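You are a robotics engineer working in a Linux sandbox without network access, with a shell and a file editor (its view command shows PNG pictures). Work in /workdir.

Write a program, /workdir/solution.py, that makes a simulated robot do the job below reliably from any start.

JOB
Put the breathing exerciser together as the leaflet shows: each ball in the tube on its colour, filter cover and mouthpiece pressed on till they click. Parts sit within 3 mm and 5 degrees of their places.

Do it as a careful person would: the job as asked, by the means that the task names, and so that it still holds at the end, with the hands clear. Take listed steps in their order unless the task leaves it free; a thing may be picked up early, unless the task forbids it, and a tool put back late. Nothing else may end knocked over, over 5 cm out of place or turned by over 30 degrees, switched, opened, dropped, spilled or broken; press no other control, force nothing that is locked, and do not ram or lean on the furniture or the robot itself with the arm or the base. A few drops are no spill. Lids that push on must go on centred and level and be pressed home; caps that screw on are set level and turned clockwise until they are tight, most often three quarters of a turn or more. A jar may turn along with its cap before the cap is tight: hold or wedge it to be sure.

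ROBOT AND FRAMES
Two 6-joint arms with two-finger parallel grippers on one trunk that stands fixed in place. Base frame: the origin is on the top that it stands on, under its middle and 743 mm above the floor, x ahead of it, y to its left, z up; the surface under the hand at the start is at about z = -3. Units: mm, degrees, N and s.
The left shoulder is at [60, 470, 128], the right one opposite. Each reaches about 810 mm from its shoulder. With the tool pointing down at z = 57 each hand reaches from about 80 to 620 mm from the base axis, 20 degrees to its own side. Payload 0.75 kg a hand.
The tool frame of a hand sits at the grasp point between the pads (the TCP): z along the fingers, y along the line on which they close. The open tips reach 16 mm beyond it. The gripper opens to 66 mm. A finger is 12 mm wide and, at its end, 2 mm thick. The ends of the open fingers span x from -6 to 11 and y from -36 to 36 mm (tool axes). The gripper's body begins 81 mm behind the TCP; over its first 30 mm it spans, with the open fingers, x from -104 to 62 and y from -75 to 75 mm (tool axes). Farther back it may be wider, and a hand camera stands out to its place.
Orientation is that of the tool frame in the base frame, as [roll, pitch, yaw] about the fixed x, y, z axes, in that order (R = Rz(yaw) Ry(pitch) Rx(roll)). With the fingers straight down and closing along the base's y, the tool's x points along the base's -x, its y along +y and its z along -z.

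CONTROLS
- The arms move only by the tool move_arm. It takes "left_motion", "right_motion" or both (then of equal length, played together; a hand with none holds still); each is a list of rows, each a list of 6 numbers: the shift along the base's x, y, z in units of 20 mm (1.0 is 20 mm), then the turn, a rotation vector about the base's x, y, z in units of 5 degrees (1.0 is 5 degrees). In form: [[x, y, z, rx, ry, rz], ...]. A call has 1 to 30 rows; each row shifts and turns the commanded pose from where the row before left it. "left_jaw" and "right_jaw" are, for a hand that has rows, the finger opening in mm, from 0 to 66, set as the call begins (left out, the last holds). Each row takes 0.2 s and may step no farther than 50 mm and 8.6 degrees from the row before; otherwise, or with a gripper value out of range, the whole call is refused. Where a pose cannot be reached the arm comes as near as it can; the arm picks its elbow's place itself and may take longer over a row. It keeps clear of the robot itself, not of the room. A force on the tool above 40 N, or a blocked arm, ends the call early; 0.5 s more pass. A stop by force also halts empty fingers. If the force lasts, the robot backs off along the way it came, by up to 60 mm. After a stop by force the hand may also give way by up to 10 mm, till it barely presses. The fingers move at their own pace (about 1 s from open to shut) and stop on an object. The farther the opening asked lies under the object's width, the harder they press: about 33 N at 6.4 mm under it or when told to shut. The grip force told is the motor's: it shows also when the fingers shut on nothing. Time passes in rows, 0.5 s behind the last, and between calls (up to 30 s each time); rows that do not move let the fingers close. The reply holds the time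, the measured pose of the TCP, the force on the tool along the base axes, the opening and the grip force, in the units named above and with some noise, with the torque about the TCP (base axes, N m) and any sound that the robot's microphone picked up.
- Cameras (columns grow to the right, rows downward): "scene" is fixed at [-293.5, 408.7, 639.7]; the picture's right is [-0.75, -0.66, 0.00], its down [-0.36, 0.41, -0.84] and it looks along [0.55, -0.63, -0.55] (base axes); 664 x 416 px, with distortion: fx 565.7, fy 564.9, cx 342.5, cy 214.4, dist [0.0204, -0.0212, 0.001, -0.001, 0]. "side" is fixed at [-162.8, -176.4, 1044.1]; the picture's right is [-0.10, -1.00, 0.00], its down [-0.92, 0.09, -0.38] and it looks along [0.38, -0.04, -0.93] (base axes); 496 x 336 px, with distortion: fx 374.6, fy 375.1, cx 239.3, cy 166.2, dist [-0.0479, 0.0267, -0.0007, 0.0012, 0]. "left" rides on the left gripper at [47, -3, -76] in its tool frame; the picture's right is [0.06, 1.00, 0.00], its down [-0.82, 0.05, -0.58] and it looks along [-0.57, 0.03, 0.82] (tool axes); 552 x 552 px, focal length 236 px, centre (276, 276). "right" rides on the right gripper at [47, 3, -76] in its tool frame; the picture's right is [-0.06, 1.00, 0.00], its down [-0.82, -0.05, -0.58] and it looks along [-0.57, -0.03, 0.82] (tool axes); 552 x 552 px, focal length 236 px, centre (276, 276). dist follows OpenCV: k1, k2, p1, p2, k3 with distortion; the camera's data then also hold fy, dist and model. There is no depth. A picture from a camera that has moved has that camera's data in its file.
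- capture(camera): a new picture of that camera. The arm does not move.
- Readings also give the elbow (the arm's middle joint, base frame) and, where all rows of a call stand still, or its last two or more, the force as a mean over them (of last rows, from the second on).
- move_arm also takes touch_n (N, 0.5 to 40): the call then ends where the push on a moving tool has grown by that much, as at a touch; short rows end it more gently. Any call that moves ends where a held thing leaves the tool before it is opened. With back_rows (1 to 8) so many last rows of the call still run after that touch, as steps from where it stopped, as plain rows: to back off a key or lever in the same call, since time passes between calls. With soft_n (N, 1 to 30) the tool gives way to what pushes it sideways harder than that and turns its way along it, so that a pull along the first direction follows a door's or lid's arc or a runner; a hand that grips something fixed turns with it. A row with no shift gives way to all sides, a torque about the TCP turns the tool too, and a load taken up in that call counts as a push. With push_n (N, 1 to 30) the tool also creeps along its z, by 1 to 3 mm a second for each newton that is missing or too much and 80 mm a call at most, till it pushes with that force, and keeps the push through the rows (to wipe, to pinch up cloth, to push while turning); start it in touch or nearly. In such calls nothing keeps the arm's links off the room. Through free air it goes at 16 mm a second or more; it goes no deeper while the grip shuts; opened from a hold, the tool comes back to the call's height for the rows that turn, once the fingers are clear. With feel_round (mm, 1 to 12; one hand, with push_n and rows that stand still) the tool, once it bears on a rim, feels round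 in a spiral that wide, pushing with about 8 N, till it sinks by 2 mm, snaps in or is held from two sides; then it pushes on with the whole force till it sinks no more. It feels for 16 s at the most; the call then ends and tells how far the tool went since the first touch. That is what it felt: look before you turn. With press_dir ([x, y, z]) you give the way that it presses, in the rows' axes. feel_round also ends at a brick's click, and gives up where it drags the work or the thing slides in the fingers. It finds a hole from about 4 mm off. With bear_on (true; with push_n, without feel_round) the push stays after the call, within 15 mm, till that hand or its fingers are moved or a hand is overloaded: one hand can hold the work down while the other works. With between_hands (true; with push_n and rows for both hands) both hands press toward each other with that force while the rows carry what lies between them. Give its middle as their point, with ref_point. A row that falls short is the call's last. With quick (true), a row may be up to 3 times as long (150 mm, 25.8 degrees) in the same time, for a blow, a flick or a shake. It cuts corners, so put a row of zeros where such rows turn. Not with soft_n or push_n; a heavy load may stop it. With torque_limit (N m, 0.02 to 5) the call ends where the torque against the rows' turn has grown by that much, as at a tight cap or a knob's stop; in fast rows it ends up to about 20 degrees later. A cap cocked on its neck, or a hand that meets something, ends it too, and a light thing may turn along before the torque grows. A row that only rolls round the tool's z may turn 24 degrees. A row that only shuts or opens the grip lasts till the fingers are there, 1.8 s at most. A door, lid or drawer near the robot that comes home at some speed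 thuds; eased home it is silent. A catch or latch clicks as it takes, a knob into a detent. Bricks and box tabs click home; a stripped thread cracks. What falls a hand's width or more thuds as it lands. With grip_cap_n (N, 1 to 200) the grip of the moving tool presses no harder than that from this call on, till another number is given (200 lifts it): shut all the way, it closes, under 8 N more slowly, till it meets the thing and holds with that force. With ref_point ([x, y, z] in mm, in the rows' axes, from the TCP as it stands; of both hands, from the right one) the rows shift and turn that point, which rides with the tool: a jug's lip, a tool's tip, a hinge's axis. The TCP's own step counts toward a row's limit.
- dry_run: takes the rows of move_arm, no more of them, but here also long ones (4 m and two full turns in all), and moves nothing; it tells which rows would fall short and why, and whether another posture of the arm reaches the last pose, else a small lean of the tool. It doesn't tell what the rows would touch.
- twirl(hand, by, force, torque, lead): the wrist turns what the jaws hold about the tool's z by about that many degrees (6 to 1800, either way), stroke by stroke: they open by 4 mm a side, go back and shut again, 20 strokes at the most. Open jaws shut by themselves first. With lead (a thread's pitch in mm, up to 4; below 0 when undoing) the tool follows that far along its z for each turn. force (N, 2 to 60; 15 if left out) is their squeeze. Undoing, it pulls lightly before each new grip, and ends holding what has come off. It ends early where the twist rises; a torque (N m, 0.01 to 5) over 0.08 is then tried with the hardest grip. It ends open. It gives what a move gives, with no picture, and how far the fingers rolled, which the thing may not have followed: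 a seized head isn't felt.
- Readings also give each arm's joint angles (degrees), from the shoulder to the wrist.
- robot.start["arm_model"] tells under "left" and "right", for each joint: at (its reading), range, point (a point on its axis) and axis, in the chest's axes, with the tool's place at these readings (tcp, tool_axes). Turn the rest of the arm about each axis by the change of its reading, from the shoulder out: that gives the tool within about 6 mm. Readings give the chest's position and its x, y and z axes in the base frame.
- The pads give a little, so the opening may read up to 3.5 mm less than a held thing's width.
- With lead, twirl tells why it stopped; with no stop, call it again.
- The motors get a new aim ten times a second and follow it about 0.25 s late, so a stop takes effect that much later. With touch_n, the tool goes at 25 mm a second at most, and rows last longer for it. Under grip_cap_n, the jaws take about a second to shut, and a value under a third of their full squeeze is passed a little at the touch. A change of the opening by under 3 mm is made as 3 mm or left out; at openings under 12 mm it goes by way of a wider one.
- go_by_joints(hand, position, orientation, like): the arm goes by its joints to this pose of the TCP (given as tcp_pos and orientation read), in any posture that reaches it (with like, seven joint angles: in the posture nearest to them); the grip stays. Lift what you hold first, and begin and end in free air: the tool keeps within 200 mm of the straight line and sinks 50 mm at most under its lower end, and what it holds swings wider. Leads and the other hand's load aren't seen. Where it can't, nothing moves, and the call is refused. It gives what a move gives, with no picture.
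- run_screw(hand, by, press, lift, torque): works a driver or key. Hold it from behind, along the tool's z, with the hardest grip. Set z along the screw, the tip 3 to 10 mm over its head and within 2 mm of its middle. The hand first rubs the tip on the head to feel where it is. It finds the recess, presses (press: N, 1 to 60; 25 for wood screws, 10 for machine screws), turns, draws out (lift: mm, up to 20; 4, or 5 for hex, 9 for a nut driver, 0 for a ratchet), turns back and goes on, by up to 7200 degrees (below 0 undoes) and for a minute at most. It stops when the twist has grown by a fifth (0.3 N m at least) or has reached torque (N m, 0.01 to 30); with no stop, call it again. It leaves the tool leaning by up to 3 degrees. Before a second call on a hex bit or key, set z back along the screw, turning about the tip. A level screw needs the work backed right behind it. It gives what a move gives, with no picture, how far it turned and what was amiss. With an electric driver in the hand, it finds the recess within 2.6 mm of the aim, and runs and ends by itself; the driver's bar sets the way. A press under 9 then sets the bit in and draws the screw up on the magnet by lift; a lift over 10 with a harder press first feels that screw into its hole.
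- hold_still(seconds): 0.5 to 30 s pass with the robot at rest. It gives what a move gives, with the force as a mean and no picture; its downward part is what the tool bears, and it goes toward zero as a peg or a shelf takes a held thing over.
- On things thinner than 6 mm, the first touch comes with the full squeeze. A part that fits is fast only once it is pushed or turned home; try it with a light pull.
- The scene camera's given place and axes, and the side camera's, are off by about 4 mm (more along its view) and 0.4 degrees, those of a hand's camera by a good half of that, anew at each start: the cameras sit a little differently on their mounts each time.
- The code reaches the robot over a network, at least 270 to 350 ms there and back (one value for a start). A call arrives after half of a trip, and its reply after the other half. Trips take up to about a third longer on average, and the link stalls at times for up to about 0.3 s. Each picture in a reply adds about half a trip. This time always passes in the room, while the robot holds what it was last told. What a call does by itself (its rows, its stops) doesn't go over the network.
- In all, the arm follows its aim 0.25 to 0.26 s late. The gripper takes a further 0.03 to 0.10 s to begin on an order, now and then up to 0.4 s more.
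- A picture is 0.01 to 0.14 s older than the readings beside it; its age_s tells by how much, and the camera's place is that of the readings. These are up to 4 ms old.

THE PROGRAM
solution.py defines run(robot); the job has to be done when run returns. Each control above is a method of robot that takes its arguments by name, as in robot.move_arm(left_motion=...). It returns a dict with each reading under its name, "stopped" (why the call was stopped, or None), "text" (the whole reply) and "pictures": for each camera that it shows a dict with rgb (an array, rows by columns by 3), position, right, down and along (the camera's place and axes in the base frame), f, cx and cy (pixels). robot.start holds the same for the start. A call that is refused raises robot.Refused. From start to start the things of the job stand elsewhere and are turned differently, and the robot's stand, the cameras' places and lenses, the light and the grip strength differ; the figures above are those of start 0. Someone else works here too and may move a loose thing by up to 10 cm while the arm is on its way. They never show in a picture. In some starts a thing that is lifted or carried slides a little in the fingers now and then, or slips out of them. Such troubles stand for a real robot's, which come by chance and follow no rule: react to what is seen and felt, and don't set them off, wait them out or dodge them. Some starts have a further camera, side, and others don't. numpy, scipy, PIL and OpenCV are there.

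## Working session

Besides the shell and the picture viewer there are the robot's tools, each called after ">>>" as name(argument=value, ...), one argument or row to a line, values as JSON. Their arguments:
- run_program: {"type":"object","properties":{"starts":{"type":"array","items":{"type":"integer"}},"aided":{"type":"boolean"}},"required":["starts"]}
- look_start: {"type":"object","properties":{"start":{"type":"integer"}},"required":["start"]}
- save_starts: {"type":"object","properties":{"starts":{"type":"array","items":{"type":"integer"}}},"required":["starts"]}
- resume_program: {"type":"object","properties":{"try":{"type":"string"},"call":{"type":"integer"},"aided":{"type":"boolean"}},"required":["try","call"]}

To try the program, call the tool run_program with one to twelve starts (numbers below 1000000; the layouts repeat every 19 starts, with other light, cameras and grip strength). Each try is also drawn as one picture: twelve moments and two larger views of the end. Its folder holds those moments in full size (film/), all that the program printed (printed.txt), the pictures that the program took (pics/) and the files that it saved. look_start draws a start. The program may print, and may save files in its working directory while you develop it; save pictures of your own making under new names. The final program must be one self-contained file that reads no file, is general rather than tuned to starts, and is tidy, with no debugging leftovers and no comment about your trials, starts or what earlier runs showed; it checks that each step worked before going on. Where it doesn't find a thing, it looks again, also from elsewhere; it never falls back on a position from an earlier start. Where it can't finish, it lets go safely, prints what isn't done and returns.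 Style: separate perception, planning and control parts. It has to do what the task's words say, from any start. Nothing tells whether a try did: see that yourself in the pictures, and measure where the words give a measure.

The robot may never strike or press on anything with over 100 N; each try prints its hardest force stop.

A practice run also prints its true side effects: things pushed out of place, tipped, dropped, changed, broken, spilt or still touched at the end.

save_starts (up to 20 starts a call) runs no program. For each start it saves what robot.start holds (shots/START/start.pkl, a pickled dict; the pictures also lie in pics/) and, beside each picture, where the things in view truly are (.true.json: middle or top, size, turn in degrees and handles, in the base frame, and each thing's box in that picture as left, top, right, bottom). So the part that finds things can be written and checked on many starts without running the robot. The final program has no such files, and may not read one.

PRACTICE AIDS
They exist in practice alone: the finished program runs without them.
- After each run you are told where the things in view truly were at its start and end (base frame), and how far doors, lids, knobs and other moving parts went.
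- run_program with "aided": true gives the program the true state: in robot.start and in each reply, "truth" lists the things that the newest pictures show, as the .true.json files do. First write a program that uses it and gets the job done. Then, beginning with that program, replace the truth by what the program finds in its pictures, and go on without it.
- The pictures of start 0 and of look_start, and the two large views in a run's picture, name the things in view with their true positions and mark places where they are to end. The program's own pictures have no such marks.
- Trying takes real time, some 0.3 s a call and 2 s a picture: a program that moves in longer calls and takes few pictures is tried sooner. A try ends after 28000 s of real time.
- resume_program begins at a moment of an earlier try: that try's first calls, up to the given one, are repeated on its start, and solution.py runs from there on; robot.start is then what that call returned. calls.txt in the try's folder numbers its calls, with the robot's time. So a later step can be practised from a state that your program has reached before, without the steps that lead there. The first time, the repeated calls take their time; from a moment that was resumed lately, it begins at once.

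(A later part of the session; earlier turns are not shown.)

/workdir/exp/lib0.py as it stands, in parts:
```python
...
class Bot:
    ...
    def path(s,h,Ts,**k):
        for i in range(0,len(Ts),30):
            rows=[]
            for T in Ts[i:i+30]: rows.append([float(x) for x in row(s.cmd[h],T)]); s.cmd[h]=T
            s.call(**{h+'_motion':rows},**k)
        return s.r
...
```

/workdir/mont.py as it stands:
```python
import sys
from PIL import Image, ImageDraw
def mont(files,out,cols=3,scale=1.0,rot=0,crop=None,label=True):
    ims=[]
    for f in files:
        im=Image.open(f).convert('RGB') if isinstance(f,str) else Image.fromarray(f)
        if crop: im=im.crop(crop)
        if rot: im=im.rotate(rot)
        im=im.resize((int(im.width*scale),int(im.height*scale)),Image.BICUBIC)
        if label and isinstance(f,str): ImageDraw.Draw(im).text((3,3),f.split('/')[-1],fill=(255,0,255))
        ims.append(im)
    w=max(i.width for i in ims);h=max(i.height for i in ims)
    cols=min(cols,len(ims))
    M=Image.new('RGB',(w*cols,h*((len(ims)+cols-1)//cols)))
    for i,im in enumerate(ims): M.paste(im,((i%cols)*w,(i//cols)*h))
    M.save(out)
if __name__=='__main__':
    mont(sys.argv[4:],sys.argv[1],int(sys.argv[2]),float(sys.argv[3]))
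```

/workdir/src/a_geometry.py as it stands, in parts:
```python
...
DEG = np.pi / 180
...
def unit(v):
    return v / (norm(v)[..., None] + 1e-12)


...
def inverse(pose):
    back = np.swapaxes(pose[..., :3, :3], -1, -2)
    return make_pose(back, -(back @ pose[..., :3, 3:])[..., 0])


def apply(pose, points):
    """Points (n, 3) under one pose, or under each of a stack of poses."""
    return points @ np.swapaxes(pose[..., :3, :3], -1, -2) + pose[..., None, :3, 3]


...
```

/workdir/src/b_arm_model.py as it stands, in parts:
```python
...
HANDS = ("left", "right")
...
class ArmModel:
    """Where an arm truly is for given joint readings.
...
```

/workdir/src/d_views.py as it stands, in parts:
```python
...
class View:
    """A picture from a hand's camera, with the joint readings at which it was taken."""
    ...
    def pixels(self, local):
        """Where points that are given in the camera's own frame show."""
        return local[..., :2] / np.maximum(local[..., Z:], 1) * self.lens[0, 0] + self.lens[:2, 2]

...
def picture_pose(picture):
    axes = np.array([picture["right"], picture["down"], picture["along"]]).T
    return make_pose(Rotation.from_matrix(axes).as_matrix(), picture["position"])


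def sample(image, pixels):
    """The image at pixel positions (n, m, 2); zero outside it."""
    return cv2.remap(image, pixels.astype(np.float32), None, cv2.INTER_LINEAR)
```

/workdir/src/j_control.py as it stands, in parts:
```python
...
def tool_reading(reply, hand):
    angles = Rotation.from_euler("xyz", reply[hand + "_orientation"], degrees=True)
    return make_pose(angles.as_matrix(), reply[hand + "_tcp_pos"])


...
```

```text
left 39.7 [-1.1   8.02 -4.27] [-0.31  0.83 -0.82  0.64 -0.22  0.12]
left 42.8 [ 1.98 -1.69  6.38] [-0.84  0.33  1.71  1.3  -1.73 -1.2 ]
right 50.5 [-1.34 -2.62  0.94] [ 1.17  0.09  0.88 -1.67 -1.    1.51]
right 53.1 [ 2.95  0.43 -3.9 ] [ 0.68 -0.91  0.81 -1.13 -1.14  0.94]
right 56.4 [ 0.88  1.82 -1.54] [-0.22 -1.89  2.03 -0.24 -3.    0.1 ]
right 62.6 [ 3.1  -1.38  0.8 ] [-0.27  0.77 -0.62  1.02  0.26 -0.51]
right 66.1 [ 1.53  4.5  -8.23] [-0.16 -1.93  0.91 -0.03 -0.17 -0.17]
right 68.8 [-5.71 -4.66  8.45] [ 0.8  -0.58  1.08 -1.12 -0.54  0.42]
right 72.2 [-2.11  1.11 -3.83] [ 0.56 -1.01  1.1  -1.39 -1.08  1.04]
right 77.5 [-0.73 -1.59  0.01] [-0.87 -0.22  0.64  1.22  0.17 -0.78]
right 79.9 [ 0.61 -5.4  -4.6 ] [-0.04 -0.01 -0.49 -0.2   0.05 -0.31]
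right 83.1 [ 1.37 -0.42  4.83] [ 0.6   0.24  0.22 -0.8  -0.22  0.73]

start 4: the program ran to its end; ended at 83 s after 45 calls; force stops 0; side effects: none; picture: runs/007_start4/film.png
truly, at the start (base frame, mm): exerciser base middle [385.0, -65.0, 11.0], turned -96.0 degrees; clear tube middle [274.0, 14.0, 48.0], turned 1.0 degrees; red ball middle [531.0, 5.0, 8.0], turned 149.0 degrees; clear tube middle [502.0, -73.0, 48.0], turned -23.0 degrees; yellow ball middle [370.0, 179.0, 8.0], turned 155.0 degrees; clear tube middle [371.0, 93.0, 48.0], turned -68.0 degrees; green ball middle [636.0, 152.0, 8.0], turned 46.0 degrees; top bridge middle [522.0, -450.0, 9.0], turned 58.0 degrees; filter middle [460.0, -144.0, 10.0], turned -123.0 degrees; filter cover middle [331.0, -275.0, 20.0], turned -90.0 degrees; mouthpiece middle [222.0, -145.0, 11.0], turned -169.0 degrees; drying board middle [491.0, 176.0, 9.0], turned -95.0 degrees; exerciser leaflet middle [667.0, -90.0, 130.0], turned -95.0 degrees
truly, at the end (base frame, mm): exerciser base middle [385.0, -65.0, 11.0], turned -96.0 degrees; clear tube middle [274.0, 14.0, 48.0], turned 1.0 degrees; red ball middle [531.0, 5.0, 8.0], turned 149.0 degrees; clear tube middle [502.0, -73.0, 48.0], turned -23.0 degrees; yellow ball middle [370.0, 179.0, 8.0], turned 155.0 degrees; clear tube middle [371.0, 93.0, 48.0], turned -68.0 degrees; green ball middle [636.0, 152.0, 8.0], turned 46.0 degrees; top bridge middle [522.0, -450.0, 9.0], turned 58.0 degrees; filter middle [460.0, -144.0, 10.0], turned -123.0 degrees; filter cover middle [331.0, -275.0, 20.0], turned -90.0 degrees; mouthpiece middle [222.0, -145.0, 11.0], turned -169.0 degrees
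left 9.9 [-2.66  2.1  -0.33] [-1.47  0.27  1.26  2.12 -1.54 -2.35]
left 12.6 [ 6.06 -1.13 -4.03] [-0.52 -1.32  1.65  1.02 -1.7  -0.89]
left 15.8 [-0.18 -0.67  0.11] [ 0.27 -2.19  3.02 -0.07 -3.95  0.17]
left 22.0 [4.18 0.65 0.11] [ 0.12  0.66 -0.16 -0.36  0.15  0.51]
left 25.5 [ 2.89 -2.04 -9.09] [-0.18 -1.89  0.18  0.46 -0.21 -0.13]
left 28.2 [-6.08  4.18 12.52] [-1.02 -0.75  1.33  1.27 -1.17 -0.52]
left 31.6 [-2.21 -3.28 -1.05] [-0.54 -1.35  2.03  1.41 -1.82 -1.58]
left 36.9 [-0.26  2.87 -2.07] [ 0.62 -0.22  0.83 -1.06 -0.09  0.9 ]
left 39.3 [-0.32  4.74 -5.25] [-0.14  0.07 -0.59  0.5   0.23  0.  ]
left 42.4 [ 1.4  -0.44  6.45] [-0.61  0.09  0.73  0.94 -1.01 -0.54]
right 50.1 [-1.65 -2.16  0.82] [ 1.3  -0.01  1.52 -1.51 -1.77  2.29]
right 52.7 [ 3.43  1.78 -4.51] [ 0.55 -1.3   1.71 -1.   -2.17  1.16]
right 56.0 [-0.04  0.92 -0.49] [-0.36 -1.89  2.59  0.21 -3.72 -0.31]
right 62.3 [ 4.83 -1.71  0.8 ] [ 0.34  0.92 -0.55  0.16  0.28 -0.28]
right 65.7 [ 1.3   5.25 -8.1 ] [ 0.32 -1.86  1.03 -0.73 -0.18  0.37]
right 68.5 [-7.69 -6.08  7.41] [ 1.2  -0.9   1.81 -1.73 -2.01  0.82]
right 72.0 [-2.19  3.82 -1.44] [ 0.54 -1.48  2.16 -1.45 -2.26  1.68]
right 77.2 [-0.15 -2.75 -1.46] [-0.49 -0.14  0.74  0.83 -0.09 -0.56]
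right 79.7 [-0.11 -5.32 -4.03] [ 0.08  0.37 -0.69  0.11  0.15 -0.09]
right 82.7 [-0.2   0.95  4.66] [ 0.58  0.35  0.34 -1.14 -0.78  0.66]

start 5: the program ran to its end; ended at 88 s after 45 calls; force stops 0; side effects: none; picture: runs/007_start5/film.png
truly, at the start (base frame, mm): exerciser base middle [240.0, 79.0, 7.0], turned -140.0 degrees; clear tube middle [314.0, 293.0, 44.0], turned 29.0 degrees; red ball middle [257.0, 314.0, 4.0], turned 53.0 degrees; clear tube middle [496.0, 403.0, 52.0], turned 123.0 degrees; yellow ball middle [407.0, 89.0, 4.0], turned 105.0 degrees; clear tube middle [485.0, 321.0, 52.0], turned -151.0 degrees; green ball middle [459.0, 176.0, 4.0], turned -55.0 degrees; top bridge middle [299.0, -255.0, 5.0], turned -116.0 degrees; filter middle [427.0, 2.0, 6.0], turned 48.0 degrees; filter cover middle [373.0, -127.0, 16.0], turned 174.0 degrees; mouthpiece middle [176.0, -259.0, 7.0], turned -89.0 degrees; drying board middle [432.0, 339.0, 5.0], turned -98.0 degrees; exerciser leaflet middle [588.0, 44.0, 126.0], turned -95.0 degrees
truly, at the end (base frame, mm): exerciser base middle [240.0, 79.0, 7.0], turned -140.0 degrees; clear tube middle [314.0, 293.0, 44.0], turned 29.0 degrees; red ball middle [257.0, 314.0, 4.0], turned 53.0 degrees; clear tube middle [496.0, 403.0, 52.0], turned 123.0 degrees; yellow ball middle [407.0, 89.0, 4.0], turned 105.0 degrees; clear tube middle [485.0, 321.0, 52.0], turned -151.0 degrees; green ball middle [459.0, 176.0, 4.0], turned -55.0 degrees; top bridge middle [299.0, -255.0, 5.0], turned -116.0 degrees; filter middle [427.0, 2.0, 6.0], turned 48.0 degrees; filter cover middle [373.0, -127.0, 16.0], turned 174.0 degrees; mouthpiece middle [176.0, -259.0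, 7.0], turned -89.0 degrees; drying board middle [432.0, 339.0, 5.0], turned -98.0 degrees
left 10.1 [-1.55  3.06  3.74] [-1.09  0.07  1.14  1.81 -1.76 -1.62]
left 13.0 [ 6.04 -0.28 -5.07] [-0.47 -0.93  0.79  0.99 -0.78 -0.69]
left 16.5 [ 1.09 -0.62 -1.12] [ 0.18 -1.89  1.88  0.26 -2.73  0.12]
left 23.1 [3.45 2.07 0.38] [-0.01  0.74 -0.86 -0.64  0.62  0.31]
left 26.6 [ 2.21 -3.64 -8.63] [-0.18 -1.84 -0.48  0.23  0.44 -0.09]
left 29.4 [-8.04  4.38 15.65] [-0.78 -0.43  0.91  1.15 -0.52 -0.27]
left 33.0 [-1.23 -2.75 -3.76] [-0.49 -1.06  1.01  1.23 -0.9  -1.1 ]
left 38.5 [-0.3   3.65 -1.26] [ 0.56 -0.1   0.12 -1.15  0.34  0.55]
left 41.0 [-2.51  3.29 -4.13] [ 0.38  0.15 -0.96 -0.41  0.48  0.64]
left 44.2 [ 0.05 -0.9   5.81] [-0.08  0.41 -0.11  0.83 -0.24 -0.08]
right 52.5 [-3.38  0.57  2.32] [ 1.36  0.22  1.84 -2.14 -2.45  2.41]
right 55.3 [ 6.53 -0.2  -2.81] [ 0.53 -1.34  2.36 -0.84 -2.48  1.26]
right 58.7 [ 1.57  1.5  -1.74] [-0.44 -1.91  2.79  0.38 -3.24 -0.49]
right 65.1 [ 2.02 -2.26  1.19] [ 0.25  1.09 -0.47  0.25  0.25 -0.5 ]
right 68.9 [-0.52  4.48 -9.25] [ 0.23 -1.43 -0.2  -0.91 -0.15  0.35]
right 71.8 [-5.85 -5.86 13.89] [ 1.4  -0.56  2.41 -2.05 -1.89  0.97]
right 75.8 [-4.52  4.6  -4.41] [ 0.28 -1.25  2.38 -1.34 -2.41  1.51]
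right 81.5 [ 0.97 -3.26 -3.44] [-0.45 -0.03  0.69  0.76 -0.2  -0.6 ]
right 84.1 [-2.34 -5.62 -3.36] [ 0.05  0.43 -0.56 -0.62 -0.35 -0.09]
right 87.2 [1.55 1.29 5.88] [ 0.57  0.24  0.79 -1.26 -1.46  0.62]

start 6: the program ran to its end; ended at 87 s after 45 calls; force stops 0; side effects: none; picture: runs/007_start6/film.png
truly, at the start (base frame, mm): exerciser base middle [446.0, 5.0, 9.0], turned 64.0 degrees; clear tube middle [263.0, 181.0, 46.0], turned -86.0 degrees; red ball middle [282.0, 355.0, 6.0], turned -49.0 degrees; clear tube middle [472.0, 401.0, 10.0], turned -9.0 degrees; yellow ball middle [292.0, 91.0, 6.0], turned 135.0 degrees; clear tube middle [629.0, 272.0, 46.0], turned 72.0 degrees; green ball middle [414.0, 166.0, 14.0], turned 116.0 degrees; top bridge middle [485.0, -329.0, 7.0], turned 100.0 degrees; filter middle [192.0, -403.0, 8.0], turned 84.0 degrees; filter cover middle [381.0, -297.0, 18.0], turned 159.0 degrees; mouthpiece middle [290.0, -177.0, 9.0], turned -59.0 degrees; drying board middle [474.0, 235.0, 7.0], turned -98.0 degrees; exerciser leaflet middle [634.0, -42.0, 129.0], turned -98.0 degrees
truly, at the end (base frame, mm): exerciser base middle [446.0, 5.0, 9.0], turned 64.0 degrees; clear tube middle [263.0, 181.0, 46.0], turned -86.0 degrees; red ball middle [282.0, 355.0, 6.0], turned -49.0 degrees; clear tube middle [472.0, 401.0, 10.0], turned -9.0 degrees; yellow ball middle [292.0, 91.0, 6.0], turned 135.0 degrees; clear tube middle [629.0, 272.0, 46.0], turned 72.0 degrees; green ball middle [414.0, 166.0, 14.0], turned 116.0 degrees; top bridge middle [485.0, -329.0, 7.0], turned 100.0 degrees; filter middle [192.0, -403.0, 8.0], turned 84.0 degrees; filter cover middle [381.0, -297.0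, 18.0], turned 159.0 degrees; mouthpiece middle [290.0, -177.0, 9.0], turned -59.0 degrees; drying board middle [474.0, 235.0, 7.0], turned -98.0 degrees
left 10.6 [-2.2   1.58  1.1 ] [-1.26  0.15  1.38  1.9  -1.65 -2.04]
left 13.4 [ 5.02  0.18 -4.19] [-0.54 -1.28  1.52  0.83 -1.76 -0.85]
left 16.8 [-0.14 -1.28 -0.08] [ 0.52 -1.79  2.3  -0.4  -3.31  0.26]
left 23.2 [4.83 0.15 2.62] [-0.15  0.53  0.24 -0.12 -0.02  0.37]
left 26.6 [  1.84  -3.61 -10.92] [-0.41 -2.22  0.55  0.98 -0.37 -0.89]
left 29.6 [-9.72  8.05 11.58] [-1.55 -0.62  1.44  1.91 -1.75 -1.11]
left 33.2 [-3.75 -6.94 -0.51] [-0.36 -1.44  2.18  1.28 -2.04 -1.3 ]
left 38.6 [ 0.96  4.15 -1.11] [-0.08 -0.01  0.58 -0.6  -0.09  0.16]
left 41.2 [-4.59  4.69 -5.76] [-0.11  0.54 -1.1   0.13  0.27 -0.1 ]
left 44.2 [ 1.73 -1.88  6.98] [-0.89  0.17  1.43  1.59 -1.08 -1.07]
right 52.2 [-3.04 -0.52  0.46] [ 1.51  0.19  1.28 -1.71 -1.8   2.27]
right 55.0 [ 7.    0.8  -3.16] [ 1.   -1.42  2.09 -1.29 -1.98  1.59]
right 58.4 [-1.27  2.27 -2.09] [-0.38 -1.99  2.68  0.75 -3.8  -0.18]
right 64.9 [2.76 1.32 2.04] [ 0.48  1.03 -0.71 -0.1   0.49 -0.02]
right 68.5 [ 0.2   6.14 -8.91] [ 0.18 -1.77  0.83 -0.8  -0.12  0.51]
right 71.3 [-6.03 -6.32  8.52] [ 1.07 -1.11  2.2  -1.59 -2.    0.83]
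right 74.9 [-3.28  2.09 -1.96] [ 0.43 -1.16  2.   -1.52 -2.07  1.19]
right 80.3 [ 0.68 -4.14 -3.34] [-0.34  0.15  0.33  0.93  0.08 -0.39]
right 82.9 [-0.26 -2.22 -4.17] [ 0.22  0.03 -0.24 -0.52  0.01  0.2 ]
right 86.1 [-1.42 -1.72  4.83] [ 0.51  0.53  0.32 -1.13 -1.1   0.78]

start 7: the program ran to its end; ended at 87 s after 45 calls; force stops 0; side effects: none; picture: runs/007_start7/film.png
truly, at the start (base frame, mm): exerciser base middle [218.0, -42.0, 10.0], turned -168.0 degrees; clear tube middle [254.0, 230.0, 55.0], turned -81.0 degrees; red ball middle [501.0, 326.0, 7.0], turned 18.0 degrees; clear tube middle [431.0, 295.0, 47.0], turned -130.0 degrees; yellow ball middle [368.0, 106.0, 7.0], turned 176.0 degrees; clear tube middle [368.0, -25.0, 47.0], turned -60.0 degrees; green ball middle [346.0, 49.0, 7.0], turned 27.0 degrees; top bridge middle [234.0, -460.0, 8.0], turned -3.0 degrees; filter middle [345.0, -242.0, 9.0], turned -35.0 degrees; filter cover middle [474.0, -297.0, 19.0], turned 105.0 degrees; mouthpiece middle [448.0, -227.0, 10.0], turned -97.0 degrees; exerciser leaflet middle [564.0, 0.0, 129.0], turned -79.0 degrees; drying board middle [256.0, 233.0, 8.0], turned -83.0 degrees
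truly, at the end (base frame, mm): exerciser base middle [218.0, -42.0, 10.0], turned -168.0 degrees; clear tube middle [254.0, 230.0, 55.0], turned -81.0 degrees; red ball middle [501.0, 326.0, 7.0], turned 18.0 degrees; clear tube middle [431.0, 295.0, 47.0], turned -130.0 degrees; yellow ball middle [368.0, 106.0, 7.0], turned 176.0 degrees; clear tube middle [368.0, -25.0, 47.0], turned -60.0 degrees; green ball middle [346.0, 49.0, 7.0], turned 27.0 degrees; top bridge middle [234.0, -460.0, 8.0], turned -3.0 degrees; filter middle [345.0, -242.0, 9.0], turned -35.0 degrees; filter cover middle [474.0, -297.0, 19.0], turned 105.0 degrees; mouthpiece middle [448.0, -227.0, 10.0], turned -97.0 degrees; pot of basil middle [476.0, 525.0, 122.0], turned -67.0 degrees; drying board middle [256.0, 233.0, 8.0], turned -83.0 degrees; exerciser leaflet middle [564.0, 0.0, 129.0], turned -79.0 degrees
left 10.5 [-2.92  0.04  0.51] [-1.39  0.44  1.41  1.76 -1.91 -2.36]
left 13.3 [ 6.22  0.9  -4.18] [-1.07 -1.34  2.03  1.04 -2.15 -1.53]
left 16.7 [-0.6  -2.66 -1.28] [ 0.32 -1.93  2.83 -0.44 -3.82  0.25]
left 23.1 [ 3.05 -0.03  1.15] [-0.34  0.97 -0.35 -0.14  0.05  0.4 ]
left 26.8 [ 1.39 -5.84 -9.51] [-0.34 -1.87  1.05  0.91 -0.22 -0.37]
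left 29.6 [-6.93  6.32  6.9 ] [-1.22 -0.72  1.57  1.61 -1.64 -1.05]
left 33.2 [-3.39 -3.95 -0.78] [-0.49 -1.2   2.16  1.61 -2.15 -1.59]
left 38.5 [ 0.5   3.35 -3.  ] [ 0.48  0.15  0.5  -0.81  0.02  0.61]
left 41.2 [-2.34  5.08 -7.19] [ 0.08  0.43 -0.94  0.31  0.2   0.28]
left 44.3 [ 1.1  -0.68  6.63] [-0.5   0.28  0.6   1.02 -1.27 -0.42]
right 52.5 [-1.96 -2.07 -0.01] [ 1.66  0.01  1.33 -2.21 -1.41  2.48]
right 55.4 [ 5.2   1.24 -2.65] [ 0.54 -1.35  1.69 -1.03 -1.73  0.66]
right 58.7 [ 0.02  0.44 -1.26] [-0.27 -1.93  2.38  0.05 -3.29 -0.02]
right 65.2 [ 3.88 -0.78  0.55] [-0.17  0.7  -0.37  0.86  0.34 -0.37]
right 68.6 [ 2.19  3.54 -7.53] [ 0.22 -1.81  0.14 -0.86  0.09  0.17]
right 71.4 [-6.03 -5.45 11.7 ] [ 0.77 -0.66  1.3  -1.19 -0.94  0.38]
right 75.0 [-1.29  1.56 -2.47] [ 0.52 -1.25  1.72 -1.42 -1.57  1.47]
right 80.4 [ 0.11 -3.51 -0.53] [-0.4  -0.07  0.62  0.84 -0.01 -0.36]
right 82.9 [-1.19 -4.23 -5.59] [ 0.   -0.02 -0.3  -0.01 -0.06 -0.35]
right 86.1 [0.69 0.2  5.78] [ 0.78  0.15  0.7  -1.4  -1.11  0.8 ]

start 8: the program ran to its end; ended at 126 s after 81 calls; force stops 0; side effects: none; picture: runs/007_start8/film.png
truly, at the start (base frame, mm): exerciser base middle [245.0, -44.0, 10.0], turned 83.0 degrees; clear tube middle [407.0, 268.0, 55.0], turned -42.0 degrees; red ball middle [172.0, 251.0, 7.0], turned 53.0 degrees; clear tube middle [425.0, 34.0, 10.0], turned -180.0 degrees; yellow ball middle [365.0, -184.0, 7.0], turned -15.0 degrees; clear tube middle [397.0, -16.0, 47.0], turned -11.0 degrees; green ball middle [403.0, 322.0, 7.0], turned 66.0 degrees; top bridge middle [194.0, -348.0, 8.0], turned 103.0 degrees; filter middle [445.0, -256.0, 9.0], turned -123.0 degrees; filter cover middle [580.0, -287.0, 19.0], turned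 140.0 degrees; mouthpiece middle [389.0, -68.0, 10.0], turned -174.0 degrees; drying board middle [443.0, 185.0, 8.0], turned -92.0 degrees; exerciser leaflet middle [626.0, -25.0, 129.0], turned -91.0 degrees; pot of basil middle [636.0, 494.0, 122.0], turned -79.0 degrees
truly, at the end (base frame, mm): exerciser base middle [245.0, -44.0, 10.0], turned 83.0 degrees; clear tube middle [407.0, 268.0, 55.0], turned -42.0 degrees; red ball middle [172.0, 251.0, 7.0], turned 53.0 degrees; clear tube middle [425.0, 34.0, 10.0], turned -180.0 degrees; yellow ball middle [365.0, -184.0, 7.0], turned -15.0 degrees; clear tube middle [397.0, -16.0, 47.0], turned -11.0 degrees; green ball middle [403.0, 322.0, 7.0], turned 66.0 degrees; top bridge middle [194.0, -348.0, 8.0], turned 103.0 degrees; filter middle [445.0, -256.0, 9.0], turned -123.0 degrees; filter cover middle [580.0, -287.0, 19.0], turned 140.0 degrees; mouthpiece middle [389.0, -68.0, 10.0], turned -174.0 degrees; exerciser leaflet middle [626.0, -25.0, 129.0], turned -91.0 degrees
0.12] [ 0.35 -0.48  0.86 -0.51 -0.35  0.7 ]
1.2 [-2.9  -2.6  -3.9  -0.49  0.3  -0.21] [ 0.18 -0.25 -0.15 -0.51 -0.14  0.3 ]
0 [-1.6  -0.3  -0.5   0.08 -0.14  0.24] [ 0.    0.04 -0.66 -0.45  0.22  0.36]
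-1.2 [ 0.2   0.1   0.2  -0.14  0.21  0.02] [ 0.07 -0.14 -0.35 -0.56 -0.14  0.46]
-2.5 [ 1.    0.7   0.9   0.14 -0.01 -0.15] [ 0.15 -0.25 -0.04 -0.62 -0.22  0.4 ]
-5 [ 0.3  -0.3  -0.3   0.21 -0.2   0.05] [ 0.19 -0.06 -0.38 -0.59  0.22  0.49]
-9 [ 0.3  -0.5  -0.5  -0.26 -0.05  0.1 ] [ 0.19 -0.15 -0.33 -0.2   0.07  0.55]
-14 [-1.   -0.    0.8  -0.02  0.15 -0.46] [ 0.05 -0.08 -0.27 -0.21 -0.16 -0.02]
25 [ 0.6  -0.3  -5.   -0.32  0.8   0.12] [ 0.57 -0.62 -0.18 -1.12 -0.39  0.29]
12 [-0.3   1.8  -4.1  -0.51  0.56  0.35] [ 0.55 -1.68  1.   -1.42 -1.24  0.59]
7 [-0.3   0.3   1.1   0.02 -0.35  0.37] [ 0.36 -1.54  0.95 -1.2  -1.12  0.87]
4 [-0.4   0.8  -2.4   0.15  0.01 -0.33] [ 0.28 -1.51  0.41 -1.17 -0.5   0.45]
2.5 [-0.5   0.3   1.4   0.02 -0.04  0.25] [ 0.23 -1.51  0.66 -1.17 -0.72  0.65]
1.2 [ 0.1   0.1   1.9   0.02 -0.04  0.05] [ 0.23 -1.51  1.09 -1.17 -1.07  0.69]
0 [ 0.4  -0.4  -2.   -0.14  0.11 -0.13] [ 0.23 -1.6   0.9  -1.17 -0.96  0.62]
-1.2 [ 0.7  -0.3   0.3   0.11 -0.08 -0.15] [ 0.29 -1.5   0.76 -1.17 -0.78  0.53]
-2.5 [0.4  0.   0.6  0.15 0.01 0.17] [ 0.38 -1.46  0.78 -1.37 -0.72  0.79]
-5 [ 0.8  -1.3   0.7  -0.3  -0.03  0.12] [ 0.47 -1.46  1.02 -1.24 -1.16  1.02]
-9 [ 0.1  -0.    1.6  -0.11 -0.1  -0.38] [ 0.39 -1.53  1.45 -0.68 -1.57  0.55]
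-14 [-1.5   0.9  -3.1   0.09  0.45  0.07] [ 0.36 -1.65  1.11 -1.12 -1.24  0.59]
25 [-1.6  -3.6   5.1   1.02 -2.28  0.42] [-0.63  0.62 -0.23  0.29  0.26 -0.12]
12 [ 0.7  -2.5  -2.   -0.74  0.38 -0.35] [-0.32  0.29 -0.28  0.39 -0.18 -0.1 ]
7 [-1.3  -0.5   2.3   0.08  0.01 -0.31] [-0.47  0.61 -0.12  0.37 -0.66 -0.49]
4 [ 0.6   0.5  -0.8  -0.28 -0.01  0.15] [-0.54  0.3   0.01  0.53 -0.7  -0.44]
2.5 [ 0.3   0.1   1.6   0.43  0.03 -0.17] [-0.31  0.52  0.12  0.24 -0.68 -0.32]
1.2 [ 0.5  -0.4  -1.7  -0.19 -0.06 -0.04] [-0.29  0.37 -0.08  0.42 -0.46 -0.42]
0 [-0.5   0.3   1.3   0.15 -0.26  0.22] [-0.49  0.63 -0.08  0.55 -0.46 -0.43]
-1.2 [-0.6   0.8  -1.9  -0.25  0.43  0.02] [-0.54  0.2  -0.01  0.33 -0.56 -0.43]
-2.5 [ 0.4  -0.7   1.    0.01 -0.3   0.01] [-0.56  0.42 -0.05  0.58 -0.56 -0.5 ]
-5 [ 0.2   0.1  -0.4   0.09  0.23 -0.22] [-0.37  0.31  0.    0.32 -0.56 -0.48]
-9 [ 0.5  -0.2  -0.8  -0.16 -0.2   0.18] [-0.43  0.24 -0.12  0.59 -0.38 -0.45]
-14 [-0.1   1.    0.7  -0.13  0.25  0.05] [-0.47 -0.01  0.29  0.43 -0.77 -0.35]

start 9: the program ran to its end; ended at 131 s after 81 calls; force stops 0; side effects: none; picture: runs/007_start9/film.png
truly, at the start (base frame, mm): exerciser base middle [358.0, -60.0, 13.0], turned -163.0 degrees; clear tube middle [193.0, 178.0, 50.0], turned -179.0 degrees; red ball middle [303.0, 138.0, 10.0], turned 176.0 degrees; clear tube middle [88.0, 199.0, 50.0], turned 151.0 degrees; yellow ball middle [165.0, -48.0, 10.0], turned -46.0 degrees; clear tube middle [119.0, 30.0, 50.0], turned -66.0 degrees; green ball middle [250.0, 31.0, 10.0], turned -95.0 degrees; top bridge middle [483.0, -312.0, 11.0], turned 71.0 degrees; filter middle [360.0, 110.0, 12.0], turned -59.0 degrees; filter cover middle [320.0, -198.0, 22.0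], turned 86.0 degrees; mouthpiece middle [391.0, -161.0, 13.0], turned -142.0 degrees; drying board middle [362.0, 284.0, 11.0], turned -85.0 degrees; exerciser leaflet middle [581.0, 51.0, 132.0], turned -85.0 degrees
truly, at the end (base frame, mm): exerciser base middle [358.0, -60.0, 13.0], turned -163.0 degrees; clear tube middle [193.0, 178.0, 50.0], turned -179.0 degrees; red ball middle [303.0, 138.0, 10.0], turned 176.0 degrees; clear tube middle [88.0, 199.0, 50.0], turned 151.0 degrees; yellow ball middle [165.0, -48.0, 10.0], turned -46.0 degrees; clear tube middle [119.0, 30.0, 50.0], turned -66.0 degrees; green ball middle [250.0, 31.0, 10.0], turned -95.0 degrees; top bridge middle [483.0, -312.0, 11.0], turned 71.0 degrees; filter middle [360.0, 110.0, 12.0], turned -59.0 degrees; filter cover middle [320.0, -198.0, 22.0], turned 86.0 degrees; mouthpiece middle [391.0, -161.0, 13.0], turned -142.0 degrees; drying board middle [362.0, 284.0, 11.0], turned -85.0 degrees; exerciser leaflet middle [581.0, 51.0, 132.0], turned -85.0 degrees
[ 0.19  0.36 -0.85 -0.5  -0.14  0.21]
1.2 [ 1.    0.8  -1.3  -0.08  0.02 -0.08] [ 0.19  0.04 -0.66 -0.5  -0.09  0.17]
0 [ 1.5   1.    0.3   0.12 -0.23  0.24] [ 0.21 -0.12 -0.4  -0.49  0.04  0.45]
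-1.2 [ 0.9   0.    1.2   0.05 -0.04 -0.26] [ 0.29 -0.14 -0.16 -0.45 -0.13  0.26]
-2.5 [-1.1   0.1  -1.9   0.02  0.05  0.14] [ 0.19 -0.14 -0.56 -0.51  0.23  0.31]
-5 [-0.4  -0.1   0.5  -0.01 -0.17  0.02] [ 0.08 -0.01 -0.56 -0.34  0.28  0.18]
-9 [ 0.2  -1.3   0.5   0.11  0.09  0.05] [ 0.27  0.22 -0.78 -0.53  0.32  0.46]
-14 [-0.5  -0.3   0.6   0.14 -0.01  0.05] [ 0.28  0.41 -0.95 -0.61  0.41  0.54]
25 [-0.3   0.3  -5.7  -0.79  0.97 -0.18] [ 0.37 -0.68  0.05 -1.31 -0.67  0.37]
12 [ 1.5   0.2  -2.9  -0.58  0.07  0.22] [ 0.44 -1.43  0.9  -1.15 -1.3   0.69]
7 [-0.7  -0.3  -0.2   0.12  0.23 -0.28] [ 0.46 -1.26  0.56 -1.33 -1.15  0.4 ]
4 [-0.1  -0.9  -4.7  -0.17  0.02  0.15] [ 0.49  0.22 -0.63 -1.31 -0.3   0.59]
2.5 [ 0.2   0.2  -5.2  -0.52 -0.06  0.2 ] [ 0.4  -0.16 -0.89 -0.92 -0.07  0.72]
1.2 [-0.7   0.1  -3.3  -0.25  0.67 -0.1 ] [ 0.48 -0.57 -0.12 -1.36 -0.71  0.66]
0 [ 1.1   0.5  -1.8  -0.17  0.02  0.15] [ 0.55 -0.98  0.27 -1.35 -0.85  0.88]
-1.2 [ 0.2   0.4  -1.6  -0.11 -0.1  -0.28] [ 0.46 -1.12  0.21 -1.05 -0.69  0.52]
-2.5 [-1.    0.1   0.3   0.11 -0.08  0.15] [ 0.37 -0.87 -0.18 -1.06 -0.41  0.58]
-5 [ 0.2  -1.1  -1.4   0.12  0.23  0.02] [ 0.55 -0.63 -0.86 -1.4   0.01  1.08]
-9 [-0.3  -0.6   2.1  -0.07 -0.01 -0.45] [ 0.49 -0.52 -0.64 -1.22 -0.38  0.55]
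-14 [-0.2   0.8   4.1   0.33 -0.05  0.07] [ 0.48 -0.42 -0.08 -1.36 -0.72  0.61]
25 [ 3.1  -1.    8.6   0.6  -2.61  0.49] [-0.36  0.91  0.04  0.51 -0.24  0.18]
12 [-0.1  -3.2  -2.2  -0.64  0.55 -0.64] [ 0.03  0.74 -0.17  0.43 -0.73 -0.26]
7 [ 0.3   0.1  -1.   -0.04  0.2  -0.04] [ 0.16  0.55 -0.18  0.28 -0.67  0.05]
4 [-0.7   0.8   1.6   0.4  -0.41  0.07] [-0.13  0.94 -0.27  0.43 -0.44 -0.24]
2.5 [ 0.3   0.3  -1.8  -0.23  0.08 -0.05] [-0.17  0.63 -0.32  0.52 -0.32 -0.38]
1.2 [-0.8  -0.4   1.2   0.16 -0.04  0.01] [-0.21  0.93 -0.37  0.45 -0.42 -0.39]
0 [ 0.   -0.1  -1.2  -0.09  0.11 -0.14] [-0.21  0.79 -0.46  0.43 -0.35 -0.64]
-1.2 [ 0.8  -0.5   0.6   0.03 -0.07  0.29] [ 0.13  0.87 -0.43  0.43 -0.33 -0.15]
-2.5 [-0.8   1.2  -0.6  -0.23  0.07  0.35] [-0.18  0.63 -0.32  0.49 -0.43 -0.12]
-5 [-0.7   0.8   2.7   0.45 -0.33 -0.03] [-0.41  1.06 -0.22  0.49 -0.43 -0.39]
-9 [ 0.4  -1.1  -2.3  -0.26  0.21 -0.17] [-0.2   0.84 -0.45  0.49 -0.32 -0.36]
-14 [ 0.2   0.3  -0.9  -0.26  0.21  0.13] [-0.18  0.52 -0.3   0.45 -0.46 -0.18]

start 10: the program ran to its end; ended at 84 s after 45 calls; force stops 0; side effects: none; picture: runs/007_start10/film.png
truly, at the start (base frame, mm): exerciser base middle [278.0, -96.0, 4.0], turned -88.0 degrees; clear tube middle [223.0, 205.0, 41.0], turned 114.0 degrees; red ball middle [276.0, 336.0, 1.0], turned 128.0 degrees; clear tube middle [463.0, 363.0, 41.0], turned 112.0 degrees; yellow ball middle [410.0, -14.0, 1.0], turned -44.0 degrees; clear tube middle [334.0, 27.0, 5.0], turned -177.0 degrees; green ball middle [482.0, 259.0, 1.0], turned -180.0 degrees; top bridge middle [223.0, -391.0, 2.0], turned -180.0 degrees; filter middle [471.0, -341.0, 3.0], turned 140.0 degrees; filter cover middle [376.0, -310.0, 13.0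], turned -41.0 degrees; mouthpiece middle [454.0, -273.0, 4.0], turned 162.0 degrees; drying board middle [398.0, 188.0, 2.0], turned -88.0 degrees; exerciser leaflet middle [599.0, -68.0, 124.0], turned -89.0 degrees
truly, at the end (base frame, mm): exerciser base middle [278.0, -96.0, 4.0], turned -88.0 degrees; clear tube middle [223.0, 205.0, 41.0], turned 114.0 degrees; red ball middle [276.0, 336.0, 1.0], turned 128.0 degrees; clear tube middle [463.0, 363.0, 41.0], turned 112.0 degrees; yellow ball middle [410.0, -14.0, 1.0], turned -44.0 degrees; clear tube middle [334.0, 27.0, 5.0], turned -177.0 degrees; green ball middle [482.0, 259.0, 1.0], turned -180.0 degrees; top bridge middle [223.0, -391.0, 2.0], turned -180.0 degrees; filter middle [471.0, -341.0, 3.0], turned 140.0 degrees; filter cover middle [376.0, -310.0, 13.0], turned -41.0 degrees; mouthpiece middle [454.0, -273.0, 4.0], turned 162.0 degrees; pot of basil middle [589.0, 484.0, 116.0], turned -76.0 degrees; exerciser leaflet middle [599.0, -68.0, 124.0], turned -89.0 degrees; drying board middle [398.0, 188.0, 2.0], turned -88.0 degrees
left 10.0 [-3.27  1.86  3.02] [-1.08  0.33  1.34  1.48 -2.15 -1.95]
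left 12.7 [ 6.99  1.14 -3.22] [-0.94 -1.26  1.99  0.94 -2.   -1.67]
left 16.0 [-0.59 -4.92 -2.1 ] [ 0.67 -2.    2.78 -0.48 -3.85  0.31]
left 22.3 [ 5.47  2.01 -0.16] [-0.07  0.98 -0.86 -0.36  0.82  0.34]
left 25.7 [-1.17 -3.64 -7.79] [ 0.01 -1.37 -0.58  0.67  0.18  0.03]
left 28.4 [-3.37  5.88 13.33] [-1.22 -0.9   2.34  1.59 -1.31 -1.1 ]
left 32.0 [-4.36 -3.38 -6.29] [-0.35 -1.63  2.07  1.34 -1.94 -0.97]
left 37.3 [-0.88  2.93  0.29] [ 0.71 -0.11  0.73 -0.79 -0.02  0.82]
left 39.8 [ 1.45  3.34 -4.21] [-0.04 -0.4   0.41  0.07 -0.35  0.19]
left 42.6 [0.3  3.21 4.  ] [-0.98  0.4   0.37  1.4  -0.85 -1.23]
right 50.4 [-3.27 -2.99 -2.65] [ 0.91  0.26  0.79 -1.51 -1.41  1.75]
right 53.1 [ 7.83 -1.9  -3.2 ] [ 0.7  -1.56  1.63 -0.81 -1.4   1.12]
right 56.4 [-4.82  1.17 -0.75] [-0.18 -1.43  1.69  0.24 -3.23  0.22]
right 62.7 [ 5.46 -0.32  0.36] [ 0.12  1.02 -1.06  0.15  0.61 -0.14]
right 66.2 [ 2.19  4.12 -6.92] [ 0.35 -1.99  1.18 -0.9  -0.45  0.47]
right 68.8 [-8.71 -6.62  4.84] [ 1.11 -0.25  0.64 -1.61 -1.24  0.84]
right 72.3 [-3.33  5.62 -0.06] [ 0.08 -1.16  1.72 -1.11 -2.11  1.24]
right 77.6 [ 0.06 -2.16 -2.64] [-0.71  0.18 -0.1   0.67  0.44 -0.69]
right 80.1 [ 2.29 -4.27 -3.37] [ 0.11  0.33 -0.79 -0.21  0.22 -0.21]
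right 83.2 [-1.92 -0.21  3.97] [ 0.28  0.54 -0.1  -1.3  -0.78  0.39]

start 11: the program ran to its end; ended at 83 s after 45 calls; force stops 0; side effects: none; picture: runs/007_start11/film.png
truly, at the start (base frame, mm): exerciser base middle [272.0, -34.0, 3.0], turned -75.0 degrees; clear tube middle [288.0, 380.0, 40.0], turned -34.0 degrees; red ball middle [228.0, 139.0, 0.0], turned -160.0 degrees; clear tube middle [435.0, 308.0, 4.0], turned 104.0 degrees; yellow ball middle [142.0, -129.0, 0.0], turned 134.0 degrees; clear tube middle [157.0, 53.0, 40.0], turned -116.0 degrees; green ball middle [79.0, 88.0, 0.0], turned -170.0 degrees; top bridge middle [265.0, -202.0, 1.0], turned 9.0 degrees; filter middle [411.0, 11.0, 2.0], turned -79.0 degrees; filter cover middle [398.0, -95.0, 12.0], turned 64.0 degrees; mouthpiece middle [336.0, -344.0, 4.0], turned 141.0 degrees; exerciser leaflet middle [544.0, 22.0, 123.0], turned -80.0 degrees; drying board middle [310.0, 228.0, 1.0], turned -76.0 degrees
truly, at the end (base frame, mm): exerciser base middle [272.0, -34.0, 3.0], turned -75.0 degrees; clear tube middle [288.0, 380.0, 40.0], turned -34.0 degrees; red ball middle [228.0, 139.0, 0.0], turned -160.0 degrees; clear tube middle [435.0, 308.0, 4.0], turned 104.0 degrees; yellow ball middle [142.0, -129.0, 0.0], turned 134.0 degrees; clear tube middle [157.0, 53.0, 40.0], turned -116.0 degrees; green ball middle [79.0, 88.0, 0.0], turned -170.0 degrees; top bridge middle [265.0, -202.0, 1.0], turned 9.0 degrees; filter middle [411.0, 11.0, 2.0], turned -79.0 degrees; filter cover middle [398.0, -95.0, 12.0], turned 64.0 degrees; mouthpiece middle [336.0, -344.0, 4.0], turned 141.0 degrees; pot of basil middle [448.0, 553.0, 115.0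], turned -68.0 degrees; drying board middle [310.0, 228.0, 1.0], turned -76.0 degrees; exerciser leaflet middle [544.0, 22.0, 123.0], turned -80.0 degrees
left 9.8 [-2.6   2.05  1.79] [-1.51  0.12  1.77  2.08 -1.99 -2.54]
left 12.4 [ 4.81 -1.26 -3.62] [-0.45 -1.38  2.17  0.94 -2.5  -0.86]
left 15.7 [-0.38 -0.86 -1.52] [ 0.42 -1.89  2.81 -0.29 -3.63  0.27]
left 22.0 [4.93 0.77 0.81] [-0.31  0.61  0.17 -0.04 -0.2   0.57]
left 25.4 [ 0.63 -4.38 -7.48] [-0.26 -2.06  1.73  0.78 -0.71 -0.43]
left 28.1 [-6.61  4.02  6.45] [-0.92 -1.15  2.31  1.58 -1.97 -0.71]
left 31.6 [-0.98 -2.1  -1.57] [-0.68 -1.66  2.74  1.7  -2.37 -2.09]
left 36.9 [ 0.62  3.49 -2.52] [ 0.32 -0.18  1.05 -0.82 -0.07  0.51]
left 39.3 [-3.29  3.55 -4.36] [ 0.1   0.13 -0.16  0.45 -0.03  0.5 ]
left 42.4 [1.7  0.71 4.75] [-0.72  0.02  0.9   1.5  -1.28 -0.72]
right 50.1 [-1.47 -0.15  0.85] [ 1.36  0.19  0.75 -1.77 -1.03  1.82]
right 52.8 [ 3.92  1.25 -3.35] [ 0.4  -0.82  0.86 -0.82 -1.16  0.8 ]
right 56.1 [-0.32 -0.23 -1.55] [-0.21 -1.49  1.69  0.11 -2.9  -0.01]
right 62.4 [ 3.81 -0.14 -0.84] [-0.01  0.79 -0.88  0.19  0.36 -0.3 ]
right 65.9 [ 2.65  2.58 -8.61] [ 0.29 -1.77 -0.49 -0.68  0.02  0.22]
right 68.5 [-5.89 -5.41 13.17] [ 1.05 -0.62  1.06 -1.34 -1.24  0.79]
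right 72.0 [-2.42  4.85 -2.58] [ 0.35 -1.28  1.47 -1.21 -1.54  0.86]
right 77.4 [ 0.71 -3.19 -1.6 ] [-0.52 -0.21  0.32  0.97  0.12 -0.5 ]
right 79.8 [-2.3  -4.74 -5.55] [-0.17  0.1  -0.92  0.03  0.06 -0.51]
right 82.7 [ 2.58 -0.13  4.07] [ 0.79  0.02  0.06 -1.26 -0.69  0.51]
```

```bash
cd /workdir && cat > exp/off.py <<'E'
import os; os.environ.setdefault('OMP_NUM_THREADS','1')
import pickle,sys,time,glob
sys.path.insert(0,'/workdir')
from mont import mont
for _f in sorted(glob.glob('/workdir/src/*.py')): exec(compile(open(_f).read(),_f,'exec'))
np.set_printoptions(suppress=True,linewidth=200,precision=2)
D6=np.array([1,1,1,DEG,DEG,DEG])
def load(run,cal=True):
    L=pickle.load(open(f'/workdir/runs/{run}/log.pkl','rb'));s=L[0][2]
    models={h:ArmModel(h,inverse(tool_reading(s,h))@picture_pose(s['pictures'][h])) for h in HANDS}
    f=f'/workdir/runs/{run}/cal2.pkl';pts=None
    if cal and os.path.exists(f):
        E,pts=pickle.load(open(f,'rb'))
        for h in HANDS: models[h].errors=E[h]
    views=[];last=s;tr={}
    for i,(n,k,r) in enumerate(L):
        if len(views)<=22:
            for t in r.get('truth') or []: tr[t['name'],tuple(np.round(np.array(t['centre'])/(1 if 'tube' in t['name'] else 1e4)))]=t
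        if n=='capture' and k['camera'] in HANDS:
            h=k['camera'];v=View(r['pictures'][h],models[h],last[h+'_finger_gap']);v.index=i;v.truth=r.get('truth');views.append(v)
        elif n!='capture': last=r
    return views,models,list(tr.values()),pts
def loadold(run,calrun=None):
    L=pickle.load(open(f'/workdir/runs/{run}/log.pkl','rb'));models={}
    for h,(M,e) in pickle.load(open(f'/workdir/runs/{calrun or run}/cal.pkl','rb')).items(): models[h]=ArmModel(h,M);models[h].errors=e
    views=[View(e['pic'],models[e['cam']],e['r'][e['cam']+'_finger_gap']) for e in L if e['kind']=='pic' and e['cam'] in HANDS]
    return views,models,L[0]['r']['truth']
E
cat > exp/t_fing.py <<'E'
exec(open('/workdir/exp/off.py').read())
from scipy.optimize import least_squares
D=[];Ms=[]
for s in (1,2,8,10,11,13):
    views,models,_=loadold(f'003_start{s}')
    for h in HANDS:
        D.append((len(Ms),66,np.median([v.rgb[...,0] for v in views if v.model.hand==h],0).astype('f')));Ms.append(models[h].mount)
views,models,_=loadold('004_start1','003_start1')
R=[v for v in views if v.model.hand=='right']
print([v.gap for v in R])
for i in (5,11): D.append((1,R[i].gap,R[i].rgb[...,0].astype('f')))
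v0=views[0]
def pts(x,k,gap):
    A=np.array([x[0],x[1],16]);B=np.array([x[2],x[3],16]);F=np.array([14,x[4],-4]);G=np.array([x[5],1.5,-4])
    M=Ms[k].copy();M[:3,3]+=x[6+3*k:9+3*k];o=[];nn=[]
    for side in(-1,1):
        c=v0.pixels(apply(inverse(M),(np.array([F,A,B,G])+[0,gap/2,0])*[1,side,1]))
        for j,(a,b) in enumerate(zip(c,c[1:])):
            if gap<60 and j>1: continue
            t=np.linspace(.15,.85 if gap>60 or j==0 else .3,10)[:,None];o.append(a+(b-a)*t);d=unit(b-a);nn.append(np.tile(np.array([-d[1],d[0]])*side,(10,1)))
    return np.vstack(o),np.vstack(nn)
x=np.r_[6,0,-5,0,9,-12,np.zeros(36)]
for w in (10,8,4,3,3):
    obs=[]
    for k,gap,im in D:
        p,n=pts(x,k,gap);t=np.arange(-w,w+.1,.25);pr=sample(im,p[:,None]+n[:,None]*t[:,None]);g=ndimage.gaussian_filter1d(pr,3,axis=1,order=1);obs.append(p+n*t[g.argmax(1)][:,None])
    def res(x):
        o=[]
        for (k,gap,im),q in zip(D,obs):
            p,n=pts(x,k,gap);o.append(((q-p)*n).sum(1))
        return np.r_[np.concatenate(o),x[6:]*np.tile([1,1,.1],12)]
    x=least_squares(res,x,loss='cauchy',f_scale=w/6).x
print(x[:6]);print(x[6:].reshape(-1,3).T);print(np.median(abs(res(x))))
print(np.array([M[:3,3] for M in Ms]).T+x[6:].reshape(-1,3).T)
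ims=[]
for k,gap,im in D[:2]+D[-2:]:
    I=cv2.resize(cv2.cvtColor(im.astype(np.uint8),cv2.COLOR_GRAY2RGB),None,fx=3,fy=3)
    for p in pts(x,k,gap)[0]: cv2.circle(I,tuple(((p+.5)*3).astype(int)),1,(255,0,0),-1)
    ims.append(I[540:960,390:1260])
mont(ims,'/workdir/tmp/a.png',2,0.8)
E
python3 exp/t_fing.py
```

```text
[65.9, 65.9, 65.9, 65.9, 37.8, 37.8, 65.9, 65.9, 65.9, 65.9, 22.3, 22.3, 65.9, 65.9, 65.9, 65.9, 37.4, 37.4, 65.9, 65.9, 65.9, 65.9, 24.5, 24.5, 0.0]
[10.11  0.02 -0.16 -0.04  9.33 -6.5 ]
[[ 1.54  1.59  1.41  1.27  1.12  1.11  1.29  1.31  1.31  1.15  1.12  1.15]
 [ 0.08 -0.19  0.17  0.07  0.2  -0.08  0.09 -0.1   0.09  0.06 -0.   -0.14]
 [ 1.41  0.92  0.73 -1.39  0.66 -0.15  1.51  1.49 -0.61  0.58  1.04 -0.52]]
0.06416649488229945
[[ 50.32  46.42  47.45  52.64  47.63  49.94  46.82  47.69  47.95  49.51  45.56  49.26]
 [ -2.67   1.62  -1.56   2.76  -2.2    4.42  -4.53   1.19  -1.76   2.36  -4.2    2.72]
 [-73.37 -76.87 -74.27 -77.73 -74.37 -75.77 -73.23 -75.14 -76.21 -72.53 -73.98 -80.74]]
```

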